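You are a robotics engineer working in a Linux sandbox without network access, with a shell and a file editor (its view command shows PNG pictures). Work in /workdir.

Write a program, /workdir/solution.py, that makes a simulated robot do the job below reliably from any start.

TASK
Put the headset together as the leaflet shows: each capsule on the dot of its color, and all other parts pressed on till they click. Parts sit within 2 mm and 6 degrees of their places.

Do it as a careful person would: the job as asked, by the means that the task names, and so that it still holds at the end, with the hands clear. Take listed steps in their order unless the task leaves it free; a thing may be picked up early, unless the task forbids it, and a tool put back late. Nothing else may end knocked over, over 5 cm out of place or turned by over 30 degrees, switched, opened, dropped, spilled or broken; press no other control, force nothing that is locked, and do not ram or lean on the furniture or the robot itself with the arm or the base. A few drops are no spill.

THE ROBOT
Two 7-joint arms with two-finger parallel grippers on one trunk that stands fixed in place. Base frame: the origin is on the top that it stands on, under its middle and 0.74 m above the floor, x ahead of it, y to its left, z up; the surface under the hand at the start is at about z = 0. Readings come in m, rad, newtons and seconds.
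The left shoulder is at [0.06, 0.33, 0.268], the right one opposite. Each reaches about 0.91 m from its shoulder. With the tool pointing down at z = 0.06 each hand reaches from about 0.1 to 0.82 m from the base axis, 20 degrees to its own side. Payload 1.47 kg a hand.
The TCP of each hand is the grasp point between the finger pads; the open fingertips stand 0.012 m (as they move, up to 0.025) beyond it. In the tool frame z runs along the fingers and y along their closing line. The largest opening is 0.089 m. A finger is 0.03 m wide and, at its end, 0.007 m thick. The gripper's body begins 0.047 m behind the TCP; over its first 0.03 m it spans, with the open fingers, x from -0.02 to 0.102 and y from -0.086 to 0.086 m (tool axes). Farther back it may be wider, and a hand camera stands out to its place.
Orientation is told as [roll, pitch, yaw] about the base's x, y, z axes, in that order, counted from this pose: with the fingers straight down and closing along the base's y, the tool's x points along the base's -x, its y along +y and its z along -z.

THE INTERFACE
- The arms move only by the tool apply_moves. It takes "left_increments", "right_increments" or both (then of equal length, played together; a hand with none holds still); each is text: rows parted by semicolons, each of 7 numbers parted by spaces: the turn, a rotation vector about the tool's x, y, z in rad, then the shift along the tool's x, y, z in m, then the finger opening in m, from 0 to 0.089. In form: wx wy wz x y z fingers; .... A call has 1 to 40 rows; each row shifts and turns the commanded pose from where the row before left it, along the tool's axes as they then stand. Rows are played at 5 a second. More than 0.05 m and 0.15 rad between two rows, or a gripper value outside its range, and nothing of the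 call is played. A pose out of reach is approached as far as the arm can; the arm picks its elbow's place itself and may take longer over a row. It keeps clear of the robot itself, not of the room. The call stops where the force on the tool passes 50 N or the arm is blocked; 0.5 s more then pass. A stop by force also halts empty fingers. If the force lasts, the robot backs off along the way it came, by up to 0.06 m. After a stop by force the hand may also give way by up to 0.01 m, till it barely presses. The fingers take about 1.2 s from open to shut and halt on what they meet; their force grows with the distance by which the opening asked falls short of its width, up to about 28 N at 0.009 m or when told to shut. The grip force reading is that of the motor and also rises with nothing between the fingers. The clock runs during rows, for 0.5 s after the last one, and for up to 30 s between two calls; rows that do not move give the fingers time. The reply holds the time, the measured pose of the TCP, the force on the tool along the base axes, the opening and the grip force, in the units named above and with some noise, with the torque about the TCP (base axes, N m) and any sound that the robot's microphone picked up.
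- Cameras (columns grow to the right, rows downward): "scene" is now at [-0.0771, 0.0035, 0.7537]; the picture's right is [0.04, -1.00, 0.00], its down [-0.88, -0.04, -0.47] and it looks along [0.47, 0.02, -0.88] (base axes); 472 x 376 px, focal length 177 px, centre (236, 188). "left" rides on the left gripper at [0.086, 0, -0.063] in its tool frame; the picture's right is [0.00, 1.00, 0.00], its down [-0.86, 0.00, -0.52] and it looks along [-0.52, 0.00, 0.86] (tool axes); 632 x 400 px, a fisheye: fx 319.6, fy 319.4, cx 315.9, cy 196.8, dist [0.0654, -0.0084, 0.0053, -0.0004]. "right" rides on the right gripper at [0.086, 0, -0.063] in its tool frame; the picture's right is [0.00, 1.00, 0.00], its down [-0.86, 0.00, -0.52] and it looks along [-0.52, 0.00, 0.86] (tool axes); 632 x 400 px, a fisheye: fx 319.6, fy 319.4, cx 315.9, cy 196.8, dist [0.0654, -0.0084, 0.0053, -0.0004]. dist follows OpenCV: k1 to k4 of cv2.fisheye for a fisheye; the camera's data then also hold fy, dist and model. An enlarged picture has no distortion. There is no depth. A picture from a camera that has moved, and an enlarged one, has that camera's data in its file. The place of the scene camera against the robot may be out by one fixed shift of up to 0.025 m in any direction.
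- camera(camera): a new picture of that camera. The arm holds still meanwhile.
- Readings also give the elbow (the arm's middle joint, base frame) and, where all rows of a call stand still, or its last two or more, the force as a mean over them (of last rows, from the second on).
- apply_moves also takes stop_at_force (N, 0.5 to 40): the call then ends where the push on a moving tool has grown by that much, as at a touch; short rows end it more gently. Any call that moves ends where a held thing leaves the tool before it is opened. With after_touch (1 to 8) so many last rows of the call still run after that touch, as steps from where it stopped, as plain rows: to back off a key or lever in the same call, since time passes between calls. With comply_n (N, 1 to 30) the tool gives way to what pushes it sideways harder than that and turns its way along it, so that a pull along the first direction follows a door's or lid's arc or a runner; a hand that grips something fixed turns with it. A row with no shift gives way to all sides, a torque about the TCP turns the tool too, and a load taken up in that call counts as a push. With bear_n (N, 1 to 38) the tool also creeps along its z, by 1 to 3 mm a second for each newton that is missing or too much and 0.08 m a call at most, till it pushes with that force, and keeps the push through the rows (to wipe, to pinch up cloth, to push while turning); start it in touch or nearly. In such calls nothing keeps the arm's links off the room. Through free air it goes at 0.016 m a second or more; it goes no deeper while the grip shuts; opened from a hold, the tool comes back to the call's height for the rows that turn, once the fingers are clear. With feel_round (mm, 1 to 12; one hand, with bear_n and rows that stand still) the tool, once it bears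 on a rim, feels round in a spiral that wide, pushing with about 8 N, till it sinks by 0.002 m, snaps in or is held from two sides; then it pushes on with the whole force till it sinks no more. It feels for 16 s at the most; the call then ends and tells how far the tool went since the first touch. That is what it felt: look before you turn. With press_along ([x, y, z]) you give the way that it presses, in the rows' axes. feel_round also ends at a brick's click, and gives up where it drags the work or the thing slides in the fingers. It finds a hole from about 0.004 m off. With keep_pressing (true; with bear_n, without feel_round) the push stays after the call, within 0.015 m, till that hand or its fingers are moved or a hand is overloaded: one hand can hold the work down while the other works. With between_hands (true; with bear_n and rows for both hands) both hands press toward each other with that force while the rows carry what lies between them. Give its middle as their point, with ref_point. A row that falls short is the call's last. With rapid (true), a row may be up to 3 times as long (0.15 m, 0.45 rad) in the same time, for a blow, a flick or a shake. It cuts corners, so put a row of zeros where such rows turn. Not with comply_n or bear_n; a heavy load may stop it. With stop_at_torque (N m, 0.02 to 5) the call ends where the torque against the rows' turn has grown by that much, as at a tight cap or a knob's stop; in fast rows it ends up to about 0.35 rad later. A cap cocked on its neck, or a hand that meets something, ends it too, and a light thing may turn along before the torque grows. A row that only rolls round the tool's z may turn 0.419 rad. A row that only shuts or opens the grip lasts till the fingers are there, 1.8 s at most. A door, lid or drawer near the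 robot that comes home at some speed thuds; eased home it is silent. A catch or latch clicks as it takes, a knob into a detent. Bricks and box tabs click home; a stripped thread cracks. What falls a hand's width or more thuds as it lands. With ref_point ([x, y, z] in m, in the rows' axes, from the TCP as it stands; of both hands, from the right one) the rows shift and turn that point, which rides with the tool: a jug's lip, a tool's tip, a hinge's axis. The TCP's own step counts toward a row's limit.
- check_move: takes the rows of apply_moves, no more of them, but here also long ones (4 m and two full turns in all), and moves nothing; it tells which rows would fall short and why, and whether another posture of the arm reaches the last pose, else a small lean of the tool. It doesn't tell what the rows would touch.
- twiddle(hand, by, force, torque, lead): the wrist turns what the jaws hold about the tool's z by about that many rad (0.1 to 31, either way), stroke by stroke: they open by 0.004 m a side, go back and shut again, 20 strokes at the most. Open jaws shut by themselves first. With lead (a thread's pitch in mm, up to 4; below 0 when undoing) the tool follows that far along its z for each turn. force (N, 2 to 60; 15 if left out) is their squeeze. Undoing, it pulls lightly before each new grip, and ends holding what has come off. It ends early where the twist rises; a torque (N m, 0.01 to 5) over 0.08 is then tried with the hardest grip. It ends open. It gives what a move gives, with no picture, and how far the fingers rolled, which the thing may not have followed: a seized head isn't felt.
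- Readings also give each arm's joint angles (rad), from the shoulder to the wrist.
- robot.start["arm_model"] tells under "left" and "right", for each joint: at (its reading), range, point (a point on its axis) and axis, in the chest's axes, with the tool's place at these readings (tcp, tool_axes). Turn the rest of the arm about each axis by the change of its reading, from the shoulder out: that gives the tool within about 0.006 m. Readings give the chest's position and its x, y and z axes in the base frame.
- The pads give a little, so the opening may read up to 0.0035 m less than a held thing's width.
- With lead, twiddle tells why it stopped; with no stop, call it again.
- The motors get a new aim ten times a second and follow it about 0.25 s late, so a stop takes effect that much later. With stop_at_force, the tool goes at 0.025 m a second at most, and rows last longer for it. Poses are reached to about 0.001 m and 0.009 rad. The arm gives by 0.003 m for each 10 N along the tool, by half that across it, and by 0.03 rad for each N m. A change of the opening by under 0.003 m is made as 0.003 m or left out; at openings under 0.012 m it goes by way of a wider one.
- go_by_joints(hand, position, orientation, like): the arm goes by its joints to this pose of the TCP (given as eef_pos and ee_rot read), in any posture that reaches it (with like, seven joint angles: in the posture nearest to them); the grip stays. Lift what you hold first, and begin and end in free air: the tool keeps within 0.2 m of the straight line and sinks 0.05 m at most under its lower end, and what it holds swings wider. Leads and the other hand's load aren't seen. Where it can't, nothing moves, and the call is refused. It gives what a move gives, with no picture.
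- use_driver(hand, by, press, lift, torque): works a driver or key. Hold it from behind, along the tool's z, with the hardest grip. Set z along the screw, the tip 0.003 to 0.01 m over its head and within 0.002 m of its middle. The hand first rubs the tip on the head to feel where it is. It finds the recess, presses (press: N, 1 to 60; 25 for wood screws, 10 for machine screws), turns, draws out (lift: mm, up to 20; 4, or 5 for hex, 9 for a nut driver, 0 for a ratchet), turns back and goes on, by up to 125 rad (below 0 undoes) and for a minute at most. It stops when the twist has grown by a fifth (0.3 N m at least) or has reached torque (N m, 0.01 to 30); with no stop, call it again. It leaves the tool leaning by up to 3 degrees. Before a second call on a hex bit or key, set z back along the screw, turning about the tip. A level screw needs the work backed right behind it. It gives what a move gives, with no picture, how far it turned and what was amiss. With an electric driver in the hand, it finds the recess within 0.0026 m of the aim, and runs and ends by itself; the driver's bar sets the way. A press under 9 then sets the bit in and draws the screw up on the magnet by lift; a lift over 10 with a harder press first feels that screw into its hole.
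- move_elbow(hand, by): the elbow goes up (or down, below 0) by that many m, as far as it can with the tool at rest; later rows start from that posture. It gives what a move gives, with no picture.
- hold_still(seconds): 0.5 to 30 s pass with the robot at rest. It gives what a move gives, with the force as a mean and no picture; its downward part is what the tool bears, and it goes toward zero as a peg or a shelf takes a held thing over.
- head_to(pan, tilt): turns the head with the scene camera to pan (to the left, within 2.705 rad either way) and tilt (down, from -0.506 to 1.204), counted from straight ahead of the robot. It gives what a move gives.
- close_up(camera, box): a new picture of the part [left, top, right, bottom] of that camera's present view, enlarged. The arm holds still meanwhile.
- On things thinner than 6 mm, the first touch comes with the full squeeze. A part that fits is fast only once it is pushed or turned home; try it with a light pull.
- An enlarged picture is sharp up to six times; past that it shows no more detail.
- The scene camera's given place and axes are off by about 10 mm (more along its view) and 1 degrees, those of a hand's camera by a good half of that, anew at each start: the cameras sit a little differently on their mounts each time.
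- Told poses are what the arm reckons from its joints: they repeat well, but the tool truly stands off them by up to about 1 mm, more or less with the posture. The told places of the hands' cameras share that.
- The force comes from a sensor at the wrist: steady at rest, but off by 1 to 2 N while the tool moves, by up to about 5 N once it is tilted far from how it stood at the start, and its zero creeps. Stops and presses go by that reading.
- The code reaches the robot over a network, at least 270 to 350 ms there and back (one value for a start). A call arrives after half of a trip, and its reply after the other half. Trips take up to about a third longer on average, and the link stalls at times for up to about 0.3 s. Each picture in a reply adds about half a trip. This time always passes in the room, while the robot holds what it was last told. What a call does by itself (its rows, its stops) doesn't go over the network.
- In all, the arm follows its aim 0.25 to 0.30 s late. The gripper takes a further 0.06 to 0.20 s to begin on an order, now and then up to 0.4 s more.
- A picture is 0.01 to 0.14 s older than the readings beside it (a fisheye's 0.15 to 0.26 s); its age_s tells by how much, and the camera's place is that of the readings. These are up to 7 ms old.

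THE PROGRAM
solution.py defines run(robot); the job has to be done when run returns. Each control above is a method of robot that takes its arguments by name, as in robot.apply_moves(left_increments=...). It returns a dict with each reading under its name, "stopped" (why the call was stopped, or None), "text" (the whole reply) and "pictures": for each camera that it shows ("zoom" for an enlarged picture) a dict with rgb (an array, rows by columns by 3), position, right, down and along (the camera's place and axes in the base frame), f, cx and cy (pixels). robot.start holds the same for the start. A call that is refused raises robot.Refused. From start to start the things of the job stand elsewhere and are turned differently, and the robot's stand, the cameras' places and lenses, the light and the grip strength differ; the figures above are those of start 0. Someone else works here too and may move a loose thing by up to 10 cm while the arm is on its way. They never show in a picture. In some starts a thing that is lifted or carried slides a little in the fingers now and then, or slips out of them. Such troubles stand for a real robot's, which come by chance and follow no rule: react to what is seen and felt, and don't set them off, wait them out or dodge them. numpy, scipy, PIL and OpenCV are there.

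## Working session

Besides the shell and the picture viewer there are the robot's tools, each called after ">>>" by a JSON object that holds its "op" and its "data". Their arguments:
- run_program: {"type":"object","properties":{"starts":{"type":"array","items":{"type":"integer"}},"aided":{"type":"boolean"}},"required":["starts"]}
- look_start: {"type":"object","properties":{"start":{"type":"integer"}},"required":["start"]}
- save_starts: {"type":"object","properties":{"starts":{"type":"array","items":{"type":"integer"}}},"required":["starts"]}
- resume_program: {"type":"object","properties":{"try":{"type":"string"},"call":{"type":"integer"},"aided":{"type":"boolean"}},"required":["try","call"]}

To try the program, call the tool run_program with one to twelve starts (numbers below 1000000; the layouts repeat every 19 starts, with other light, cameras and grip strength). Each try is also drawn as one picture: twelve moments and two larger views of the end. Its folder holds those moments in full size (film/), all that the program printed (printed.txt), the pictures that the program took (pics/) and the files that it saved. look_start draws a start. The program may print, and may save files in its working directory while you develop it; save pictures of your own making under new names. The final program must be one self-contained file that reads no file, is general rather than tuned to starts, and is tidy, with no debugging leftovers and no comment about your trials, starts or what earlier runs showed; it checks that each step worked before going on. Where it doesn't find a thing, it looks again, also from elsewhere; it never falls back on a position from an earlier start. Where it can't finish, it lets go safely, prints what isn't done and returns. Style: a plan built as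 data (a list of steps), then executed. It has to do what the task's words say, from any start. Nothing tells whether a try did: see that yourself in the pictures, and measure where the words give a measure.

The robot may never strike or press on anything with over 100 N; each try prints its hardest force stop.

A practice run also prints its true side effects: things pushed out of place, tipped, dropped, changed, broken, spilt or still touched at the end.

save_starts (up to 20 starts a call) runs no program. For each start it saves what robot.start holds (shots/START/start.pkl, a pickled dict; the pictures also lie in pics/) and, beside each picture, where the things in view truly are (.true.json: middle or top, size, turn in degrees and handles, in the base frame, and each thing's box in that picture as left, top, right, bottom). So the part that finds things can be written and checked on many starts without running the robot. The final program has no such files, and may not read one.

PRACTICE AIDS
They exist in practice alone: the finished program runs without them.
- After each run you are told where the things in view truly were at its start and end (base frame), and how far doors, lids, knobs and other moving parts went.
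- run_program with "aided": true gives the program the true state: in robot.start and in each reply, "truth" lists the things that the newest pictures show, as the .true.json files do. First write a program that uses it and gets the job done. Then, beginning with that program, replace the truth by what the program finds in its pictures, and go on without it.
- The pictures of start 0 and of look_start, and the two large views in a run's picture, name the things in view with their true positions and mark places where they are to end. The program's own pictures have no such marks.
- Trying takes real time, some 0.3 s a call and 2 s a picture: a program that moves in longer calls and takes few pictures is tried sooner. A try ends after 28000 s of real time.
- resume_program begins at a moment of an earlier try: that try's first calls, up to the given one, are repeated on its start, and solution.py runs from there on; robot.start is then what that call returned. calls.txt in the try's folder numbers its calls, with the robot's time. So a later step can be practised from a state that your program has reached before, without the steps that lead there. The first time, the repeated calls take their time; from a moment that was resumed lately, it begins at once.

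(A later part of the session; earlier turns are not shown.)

```bash
cd /workdir; cat build.sh; wc -l src/*
```

```text
#!/bin/bash
cd /workdir
if [ "$1" = final ]; then cat src/s*.py > solution.py; else cat src/s*.py dev/debug.py $@ > solution.py; fi
python3 -m pyflakes solution.py 2>/dev/null; python3 -c "import ast;ast.parse(open('solution.py').read())"; wc -l solution.py
  249 src/s1_geom.py
  234 src/s2_fit.py
  215 src/s3_parts.py
  270 src/s4_hand.py
   95 src/s5_room.py
  191 src/s6_bench.py
  109 src/s7_survey.py
  295 src/s8_work.py
   44 src/s9_plan.py
 1702 total
```

```bash
cd /workdir; cat src/s1_geom.py src/s2_fit.py
```

```text
import contextlib
import copy
import functools
import itertools
import math
from collections import namedtuple

import cv2
import numpy as np
from scipy.optimize import least_squares
from scipy.spatial.transform import Rotation

# ----------------------------------------------------------------------------
# Geometry (millimetres and radians throughout)
# ----------------------------------------------------------------------------

UP = np.array([0.0, 0.0, 1.0])


def unit(v):
    return v / (np.linalg.norm(v, axis=-1, keepdims=True) + 1e-12)


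def wrap(angle):
    return (angle + np.pi) % (2 * np.pi) - np.pi


def turn(rotvec):
    return Rotation.from_rotvec(rotvec).as_matrix()


def radial(angles):
    return np.stack([np.cos(angles), np.sin(angles), np.zeros_like(angles)], -1)


def thinned(rows, most):
    """At most so many of the rows, evenly picked from the first to the last."""
    return rows[np.linspace(0, len(rows) - 1, min(most, len(rows))).round().astype(int)]


def circle(radius, height, count=16):
    return radial(np.arange(count) * 2 * np.pi / count) * radius + UP * height


def rectangle(x, y, half_x, half_y):
    return [(x - half_x, y - half_y), (x + half_x, y - half_y),
            (x + half_x, y + half_y), (x - half_x, y + half_y)]


def rounded(half_width, bottom, top, radius):
    """The outline of a rectangle whose two lower corners are rounded."""
    arc = radial(np.radians([0, 45, 90]))[:, :2] * radius
    corner = [half_width - radius, -bottom - radius] + arc
    return np.vstack([corner * [-1, -1], corner[::-1] * [1, -1],
                      [(half_width, top), (-half_width, top)]])


def strip(line, half_width):
    """The outline of a band of even width along a polyline."""
    line = np.array(line, float)
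    side = unit(np.gradient(line, axis=0))[:, ::-1] * [-half_width, half_width]
    return np.vstack([line - side, (line + side)[::-1]])


def in_polygon(polygon, x, y):
    inside = np.zeros(len(x), bool)
    for (x0, y0), (x1, y1) in zip(polygon, np.roll(polygon, -1, 0)):
        if y0 != y1:
            inside ^= ((y0 > y) != (y1 > y)) & (x < x0 + (y - y0) * (x1 - x0) / (y1 - y0))
    return inside


def segment_gap(points, a, b):
    """How far the points are from the stretch between a and b."""
    share = np.clip((points - a) @ (b - a) / ((b - a) @ (b - a) + 1e-9), 0, 1)
    return np.linalg.norm(points - a - np.multiply.outer(share, b - a), axis=-1)


def post_gap(points, posts):
    """How far each point is from the nearest upright post (x, y, radius, top)."""
    gap = np.full(points.shape[:-1], np.inf)
    x, y, z = np.moveaxis(points, -1, 0)
    for post_x, post_y, radius, top in posts:
        gap = np.minimum(gap, np.maximum(np.hypot(x - post_x, y - post_y) - radius, z - top))
    return gap


class Pose:
    """A rigid placement: calling it maps points from its own axes outward."""

    def __init__(self, p=(0, 0, 0), R=None):
        self.p = np.array(p, float)
        self.R = np.eye(3) if R is None else R

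    @staticmethod
    def level(p, yaw=0.0):
        return Pose(p, turn(UP * yaw))

    @staticmethod
    def leaning(p, yaw, lean):
        return Pose(p, turn(UP * yaw) @ turn([0, lean, 0]))

    def __call__(self, points):
        return np.asarray(points, float) @ self.R.T + self.p

    def __mul__(self, other):
        return Pose(self(other.p), self.R @ other.R)

    def inverse(self):
        return Pose(-self.p @ self.R, self.R.T)

    def shifted(self, by):
        return Pose(self.p + by, self.R)

    def at_height(self, z):
        return Pose([*self.p[:2], z], self.R)

    def nudged(self, step, axes=None):
        """Shifted by step[:3] and turned in place by step[3:], both given in `axes`."""
        axes = np.eye(3) if axes is None else axes
        return Pose(self.p + axes @ step[:3], turn(axes @ step[3:]) @ self.R)

    @property
    def yaw(self):
        return math.atan2(self.R[1, 0] - self.R[0, 1], self.R[0, 0] + self.R[1, 1])

    @property
    def tilt(self):
        return math.acos(np.clip(self.R[2, 2], -1, 1))

    @property
    def angle(self):
        return Rotation.from_matrix(self.R).magnitude()


class Shape:
    """Solids, and sample points on the edges that they show in a picture.

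    A row of `edges` holds: point, tangent, the normals of the two faces that
    meet there, and whether it is a crease (or else shows only as an outline).
    """

    def __init__(self):
        self.edges = np.zeros((0, 13))
        self.solids = []

    def _add(self, points, tangent, normal_a, normal_b, crease):
        columns = [np.broadcast_to(unit(np.asarray(v, float)), points.shape)
                   for v in (tangent, normal_a, normal_b)]
        flag = np.full((len(points), 1), float(crease))
        self.edges = np.vstack([self.edges, np.hstack([points, *columns, flag])])
        return self

    def line(self, a, b, normal_a=UP, normal_b=UP, crease=True, gap=1.5):
        a, b = np.array(a, float), np.array(b, float)
        count = max(1, round(np.linalg.norm(b - a) / gap))
        share = (np.arange(count)[:, None] + 0.5) / count
        return self._add(a + share * (b - a), b - a, normal_a, normal_b, crease)

    def ring(self, r, z, at=(0, 0), count=72, face_a=(0, 1), face_b=(0, 1), crease=True):
        out = radial((np.arange(count) + 0.5) * 2 * np.pi / count)
        return self._add(out * r + [*at, z], np.cross(UP, out), out * face_a[0] + UP * face_a[1],
                         out * face_b[0] + UP * face_b[1], crease)

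    def lathe(self, profile, at=(0, 0), smooth=(), count=72):
        """A turned solid from its counter-clockwise (radius, height) profile."""
        profile = np.array(profile, float)
        run = np.roll(profile, -1, 0) - profile
        face = unit(run[:, ::-1] * [1, -1])
        angles = np.arange(count) * 2 * np.pi / count
        for i, (r, z) in enumerate(profile):
            if r > 0:
                self.ring(r, z, at, count, face[i - 1], face[i], i not in smooth)
            if abs(run[i, 1]) > 2 and r + run[i, 0] > 0:
                levels = max(2, round(abs(run[i, 1]) / 1.5))
                facets = [radial(angles + s * np.pi / count) * face[i, 0] + UP * face[i, 1]
                          for s in (-1, 1)]
                for share in (np.arange(levels) + 0.5) / levels:
                    side_r, side_z = profile[i] + share * run[i]
                    self._add(radial(angles) * side_r + [*at, side_z],
                              radial(angles) * run[i, 0] + UP * run[i, 1], *facets, False)
        self.solids.append((profile, np.array(at, float), None))
        return self

    def prism(self, outline, bottom, top, gap=1.5, bevel=0.0, crease=True):
        """An upright solid from its counter-clockwise outline, bevelled at the top and bottom."""
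        corners = np.c_[outline, np.zeros(len(outline))]
        face = unit(np.cross(np.roll(corners, -1, 0) - corners, UP))
        before = np.roll(face, 1, 0)
        bend = (face * before).sum(1)
        inset = bevel * (face + before) / (1 + bend[:, None])
        for height, way in ((top, UP), (bottom, -UP)):
            rims = [(corners + UP * height - way * bevel, face, face * bool(bevel) + way)]
            rims += [(corners - inset + UP * height, face + way, face * 0 + way)] * bool(bevel)
            for rim, *normals in rims:
                for edge in zip(rim, np.roll(rim, -1, 0), *normals):
                    self.line(*edge, crease, gap)
        for corner, *normals, cosine in zip(corners, before, face, bend):
            self.line(corner + UP * (bottom + bevel), corner + UP * (top - bevel), *normals,
                      crease and cosine < 0.6, gap)
        self.solids.append(((corners - inset / 2)[:, :2], None, (bottom + bevel / 2, top - bevel / 2)))
        return self

    def join(self, other, at=(0, 0, 0), edges=True):
        """Takes in another shape, shifted; without its edges it only hides things."""
        at = np.array(at, float)
        if edges:
            self.edges = np.vstack([self.edges, other.edges + np.r_[at, np.zeros(10)]])
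        for polygon, axis, span in other.solids:
            if span is None:
                self.solids.append((polygon + [0, at[2]], axis + at[:2], None))
            else:
                self.solids.append((polygon + at[:2], None, np.add(span, at[2])))
        return self

    def contains(self, points):
        inside = np.zeros(points.shape[:-1], bool)
        x, y, z = np.moveaxis(points, -1, 0)
        for polygon, axis, span in self.solids:
            if span is None:
                a, b, near = np.hypot(x - axis[0], y - axis[1]) + 1e-6, z, True
            else:
                a, b, near = x, y, (z > span[0]) & (z < span[1])
            low, high = polygon.min(0), polygon.max(0)
            near = near & (a > low[0]) & (a < high[0]) & (b > low[1]) & (b < high[1])
            if near.any():
                inside[near] |= in_polygon(polygon, a[near], b[near])
        return inside

    def hides(self, points, eye, steps):
        """Whether it lies so many steps from each point on its line to the eye."""
        rays = points[:, None] + unit(eye - points)[:, None] * steps[..., None]
        return self.contains(rays).any(1)

    def around(self, centre, radius):
        """The part near `centre`, which becomes its origin."""
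        shape = Shape().join(self, -np.array(centre, float))
        shape.edges = shape.edges[np.hypot(*shape.edges[:, :2].T) < radius]
        return shape

    def seen_from(self, eye, most=2000):
        """The points and tangents of the edges that show from `eye`."""
        e = self.edges
        sight = eye - e[:, :3]
        front_a, front_b = (sight * e[:, 6:9]).sum(1) > 0, (sight * e[:, 9:12]).sum(1) > 0
        e = thinned(e[(front_a ^ front_b) | (front_a & (e[:, 12] > 0))], most)
        lifted = e[:, :3] + 0.15 * unit(e[:, 6:9] + e[:, 9:12])
        e = e[~self.hides(lifted, eye, np.r_[0, np.geomspace(0.4, 60, 28)])]
        return e[:, :3], e[:, 3:6]
# ----------------------------------------------------------------------------
# Pictures, and fitting a shape's edges to them
# ----------------------------------------------------------------------------

def told_place(picture):
    axes = np.column_stack([picture["right"], picture["down"], picture["along"]])
    return Pose(np.array(picture["position"]) * 1000, Rotation.from_matrix(axes).as_matrix())


def straightened(picture, f=230, size=(800, 520)):
    """A fisheye picture as a pinhole camera would have taken it."""
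    def matrix(focal, cx, cy):
        return np.array([[focal, 0, cx], [0, focal, cy], [0, 0, 1.0]])
    cx, cy = size[0] / 2, size[1] / 2
    maps = cv2.fisheye.initUndistortRectifyMap(
        matrix(picture["f"], picture["cx"], picture["cy"]), np.array(picture["dist"]),
        np.eye(3), matrix(f, cx, cy), size, cv2.CV_32FC1)
    rgb = cv2.remap(picture["rgb"], *maps, cv2.INTER_LINEAR)
    return dict(picture, rgb=rgb, f=f, cx=cx, cy=cy)


def doubled(directions):
    """Unit directions at twice their angle, so that opposite ones come out alike."""
    x, y = directions.T.astype(np.float32)
    return np.c_[x * x - y * y, 2 * x * y]


def sample(image, pixels):
    return cv2.remap(image, pixels.astype(np.float32), None, cv2.INTER_CUBIC,
                     borderMode=cv2.BORDER_REPLICATE)


def in_sight(eye, spots, gap, height):
    """Whether the lines from spots on the table to the eye stay clear of solids so high."""
    shares = np.linspace(0, min(1, height / eye[2]), 4 if height < 50 else 10)
    return np.all([gap(spots + share * (eye - spots)) > 3 for share in shares], axis=0)


class View:
    """An undistorted picture, the camera's place, and the placed shapes that block its sight."""

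    def __init__(self, picture, place, blockers=()):
        self.place, self.blockers = place, list(blockers)
        self.f, self.centre = picture["f"], np.array([picture["cx"], picture["cy"]])
        self.image = cv2.GaussianBlur(picture["rgb"].astype(np.float32), (0, 0), 1.0)
        self.size = np.array(self.image.shape[1::-1])
        gradient = sum(way * cv2.Sobel(self.image, cv2.CV_32F, dx, 1 - dx) / 8
                       for way, dx in ((1, 1), (1j, 0)))
        power = (abs(gradient) ** 2).sum(2)
        level = cv2.GaussianBlur(self.image.mean(2), (0, 0), 3) + 10
        self.grain = math.sqrt(np.percentile(power, 35))
        # The edge direction as a doubled angle, with a length that saturates with contrast.
        field = (gradient ** 2).sum(2) / (power + (0.012 * level) ** 2 + (2 * self.grain) ** 2)
        self._fields = {0: np.dstack([field.real, field.imag]).astype(np.float32)}

    def project(self, points):
        q = (points - self.place.p) @ self.place.R
        return q[..., :2] / np.maximum(q[..., 2:], 1) * self.f + self.centre

    def within(self, pixels, margin=3):
        return ((pixels > margin) & (pixels < self.size - 1 - margin)).all(-1)

    def scale(self, point):
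        """Pixels per millimetre at a point."""
        return self.f / np.linalg.norm(point - self.place.p)

    def field(self, blur):
        level = max(0, round(2 * math.log2(max(blur, 1e-3))))
        if level not in self._fields:
            self._fields[level] = cv2.GaussianBlur(self._fields[0], (0, 0), 2 ** (level / 2))
        return self._fields[level]

    def colour(self, points):
        pixels = np.clip(self.project(points).round().astype(int), 0, self.size - 1)
        return np.median(self.image[pixels[:, 1], pixels[:, 0]], axis=0)

    def on_table(self, pixels):
        """The points of the table's plane that the pixels show."""
        flat = (pixels - self.centre) / self.f
        rays = np.concatenate([flat, np.ones_like(flat[..., :1])], -1) @ self.place.R.T
        return self.place.p + rays * self.place.p[2] / np.maximum(-rays[..., 2:], 1e-3)

    def blank(self, gap, height):
        """Drops the edges wherever the line of sight meets a solid that `gap` tells of."""
        pixels = np.dstack(np.meshgrid(*(np.arange(2, n, 4) for n in self.size)))
        free = in_sight(self.place.p, self.on_table(pixels), gap, height).astype(np.float32)
        self._fields = {0: self._fields[0] * cv2.resize(free, tuple(self.size.tolist()))[..., None]}

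    def without(self, things):
        """A copy that lacks just those edges which these things account for."""
        rest, free = copy.copy(self), np.ones(self.image.shape[:2], np.float32)
        for thing in things:
            pixels = self.project(thing.pose(self.outline(thing.shape, thing.pose, 6000)[0]))
            for x, y in pixels[self.within(pixels)].round().astype(int).tolist():
                cv2.circle(free, (x, y), round(1.5 * self.scale(thing.pose.p)), 0, -1)
        rest._fields = {0: self._fields[0] * free[..., None]}
        return rest

    def unblocked(self, points):
        free = np.ones(len(points), bool)
        for blocker, place in self.blockers:
            local, eye = place.inverse()(points), place.inverse()(self.place.p)
            beyond = np.linalg.norm(local - eye, axis=1) - np.linalg.norm(eye)
            free &= ~blocker.hides(local, eye, np.maximum(beyond[:, None] + np.arange(-90, 90, 2.5), 0))
        return free

    def outline(self, shape, pose, most=2000):
        """The shape's edges that nothing known hides: points and tangents, in its own axes."""
        points, tangents = shape.seen_from(pose.inverse()(self.place.p), most)
        free = self.unblocked(pose(points))
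        return points[free], tangents[free]

    def trace(self, points, tangents, pose):
        """Edge points in the picture, with the edges' unit normals."""
        pixels = self.project(pose(points))
        along = unit(self.project(pose(points + 0.1 * tangents)) - pixels)
        return pixels, along[:, ::-1] * [-1, 1]

    def agreement(self, points, tangents, pose, shifts, blur):
        """How well the picture's edges follow an outline, at each shift of its pose."""
        if len(points) < 12:
            return np.zeros(len(shifts))
        _, normals = self.trace(points, tangents, pose)
        q = ((pose(points) - self.place.p) @ self.place.R).astype(np.float32)
        q = q + (shifts @ self.place.R).astype(np.float32)[:, None]
        pixels = q[..., :2] * (self.f / np.maximum(q[..., 2:], 1)) + self.centre.astype(np.float32)
        field = self.field(blur * self.scale(pose.p))
        values = np.concatenate([cv2.remap(field, pixels[i:i + 30000], None, cv2.INTER_LINEAR)
                                 for i in range(0, len(shifts), 30000)])
        return values.reshape(len(shifts), -1) @ doubled(normals).ravel() / len(points)

    def nearest_edges(self, pixels, normals, reach):
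        """How far along each normal the likeliest edge lies, and how clear it is (0 to 1)."""
        offsets = np.arange(-reach - 1, reach + 1.01, 0.5)
        across = pixels[:, None] + normals[:, None] * offsets[:, None]
        profile = sum(sample(self.image, across + t * normals[:, None, ::-1] * [1, -1])
                      for t in (-2, 0, 2)) / 3
        slope = np.linalg.norm(profile[:, 2:] - profile[:, :-2], axis=2)
        before, at, after = slope[:, :-2], slope[:, 1:-1], slope[:, 2:]
        clear = (sample(self.field(0), across[:, 2:-2]) * doubled(normals)[:, None]).sum(2)
        clear = np.clip(clear, 0, 1) * ((at > before) & (at >= after))
        offsets = offsets[2:-2]
        best = (np.arange(len(pixels)), (clear * np.exp(-2 * (offsets / reach) ** 2)).argmax(1))
        bend = np.minimum((before - 2 * at + after)[best], -1e-6)
        between = np.clip(0.25 * (before - after)[best] / bend, -0.5, 0.5)
        return offsets[best[1]] + between, clear[best]

    def misses(self, shape, pose, axes, reach):
        """For each edge point in view: how the six pose values move it, its miss, its clarity."""
        points, tangents = self.outline(shape, pose)
        pixels, normals = self.trace(points, tangents, pose)
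        inside = self.within(pixels)
        if not inside.any():
            return np.zeros((0, 8))
        points, pixels, normals = points[inside], pixels[inside], normals[inside]
        slopes = [((self.project(pose.nudged(1e-4 * e, axes)(points)) - pixels) * normals).sum(1)
                  / 1e-4 for e in np.eye(6)]
        return np.column_stack([*slopes, *self.nearest_edges(pixels, normals, reach)])


Fit = namedtuple("Fit", "pose quality count")


class Match:
    """Finds the one pose of shapes that are each seen in a view of their own.

    Shifts and turns are counted in `axes`; by `lever` a turn is weighed against a shift.
    """

    def __init__(self, *sights, lever=20.0, axes=np.eye(3)):
        self.sights, self.lever, self.axes = sights, lever, axes

    def scores(self, pose, shifts, blur):
        """The likeliest of the shifts, and how well the pictures agree with each."""
        outlines = [(view, *view.outline(shape, pose, 300)) for view, shape in self.sights]
        for most in (48, 300)[len(shifts) < 600:]:
            scores = sum(view.agreement(thinned(points, most), thinned(tangents, most), pose,
                                        shifts, blur) for view, points, tangents in outlines)
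            best = np.argsort(-scores)[:600]
            shifts, scores = shifts[best], scores[best]
        return shifts, scores

    def search(self, pose, spans, step, keep=1):
        """The best poses on a grid of +-spans about `pose` (three shifts, three turns)."""
        pitches = [step] * 3 + [step / self.lever] * 3
        ticks = [np.arange(-round(span / pitch), round(span / pitch) + 1) * pitch
                 for span, pitch in zip(spans, pitches)]
        grid = np.array(list(itertools.product(*ticks[:3]))) @ self.axes.T
        found = []
        for rotvec in itertools.product(*ticks[3:]):
            turned = pose.nudged(np.r_[0, 0, 0, rotvec], self.axes)
            shifts, scores = self.scores(turned, grid, 0.55 * step)
            for _ in range(keep):
                best = scores.argmax()
                found.append((scores[best], turned.shifted(shifts[best])))
                scores[np.linalg.norm(shifts - shifts[best], axis=1) < 2.5 * step] = -1
        return [pose for _, pose in sorted(found, key=lambda item: -item[0])[:keep]]

    def refine(self, pose, freedom, reaches=(8, 5, 3, 2.5)):
        """Draws the pose onto the pictures' edges; `freedom` says how far each of the six may go.

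        The quality is the share of the edges in view that the pictures bear out.
        """
        freedom = np.maximum(freedom, 1e-6)
        total = np.zeros(6)
        for reach in reaches:
            rows = np.vstack([view.misses(shape, pose, self.axes, reach)
                              for view, shape in self.sights])
            if len(rows) < 12:
                return Fit(pose, 0.0, 0)
            slopes, offsets, clear = rows[:, :6], rows[:, 6], rows[:, 7]
            step = np.zeros(6)
            for _ in range(6):
                weight = clear / (1 + ((offsets - slopes @ step) / (0.35 * reach)) ** 2) ** 2 / 4
                step = np.linalg.solve(
                    slopes.T @ (slopes * weight[:, None]) + np.diag(freedom ** -2),
                    slopes.T @ (weight * offsets) - total / freedom ** 2)
            pose, total = pose.nudged(step, self.axes), total + step
        miss = offsets - slopes @ step
        return Fit(pose, float(np.mean(clear * np.exp(-0.5 * (miss / 0.9) ** 2))), len(rows))

    def locate(self, guess, spans, freedom, step=2.0, tries=3):
        """Searches about a guess, from coarse to fine, and returns the best fit."""
        fits = []
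        loose = np.array(spans) > 0
        for pose in self.search(guess, spans, step, tries):
            fine = step
            while fine * max(view.scale(pose.p) for view, _ in self.sights) > 5:
                fine /= 2
                pose, = self.search(pose, loose * np.repeat([3 * fine, 2 * fine / self.lever], 3), fine)
            fits.append(self.refine(pose, freedom))
        return max(fits, key=lambda fit: fit.quality * min(fit.count, 200))
```

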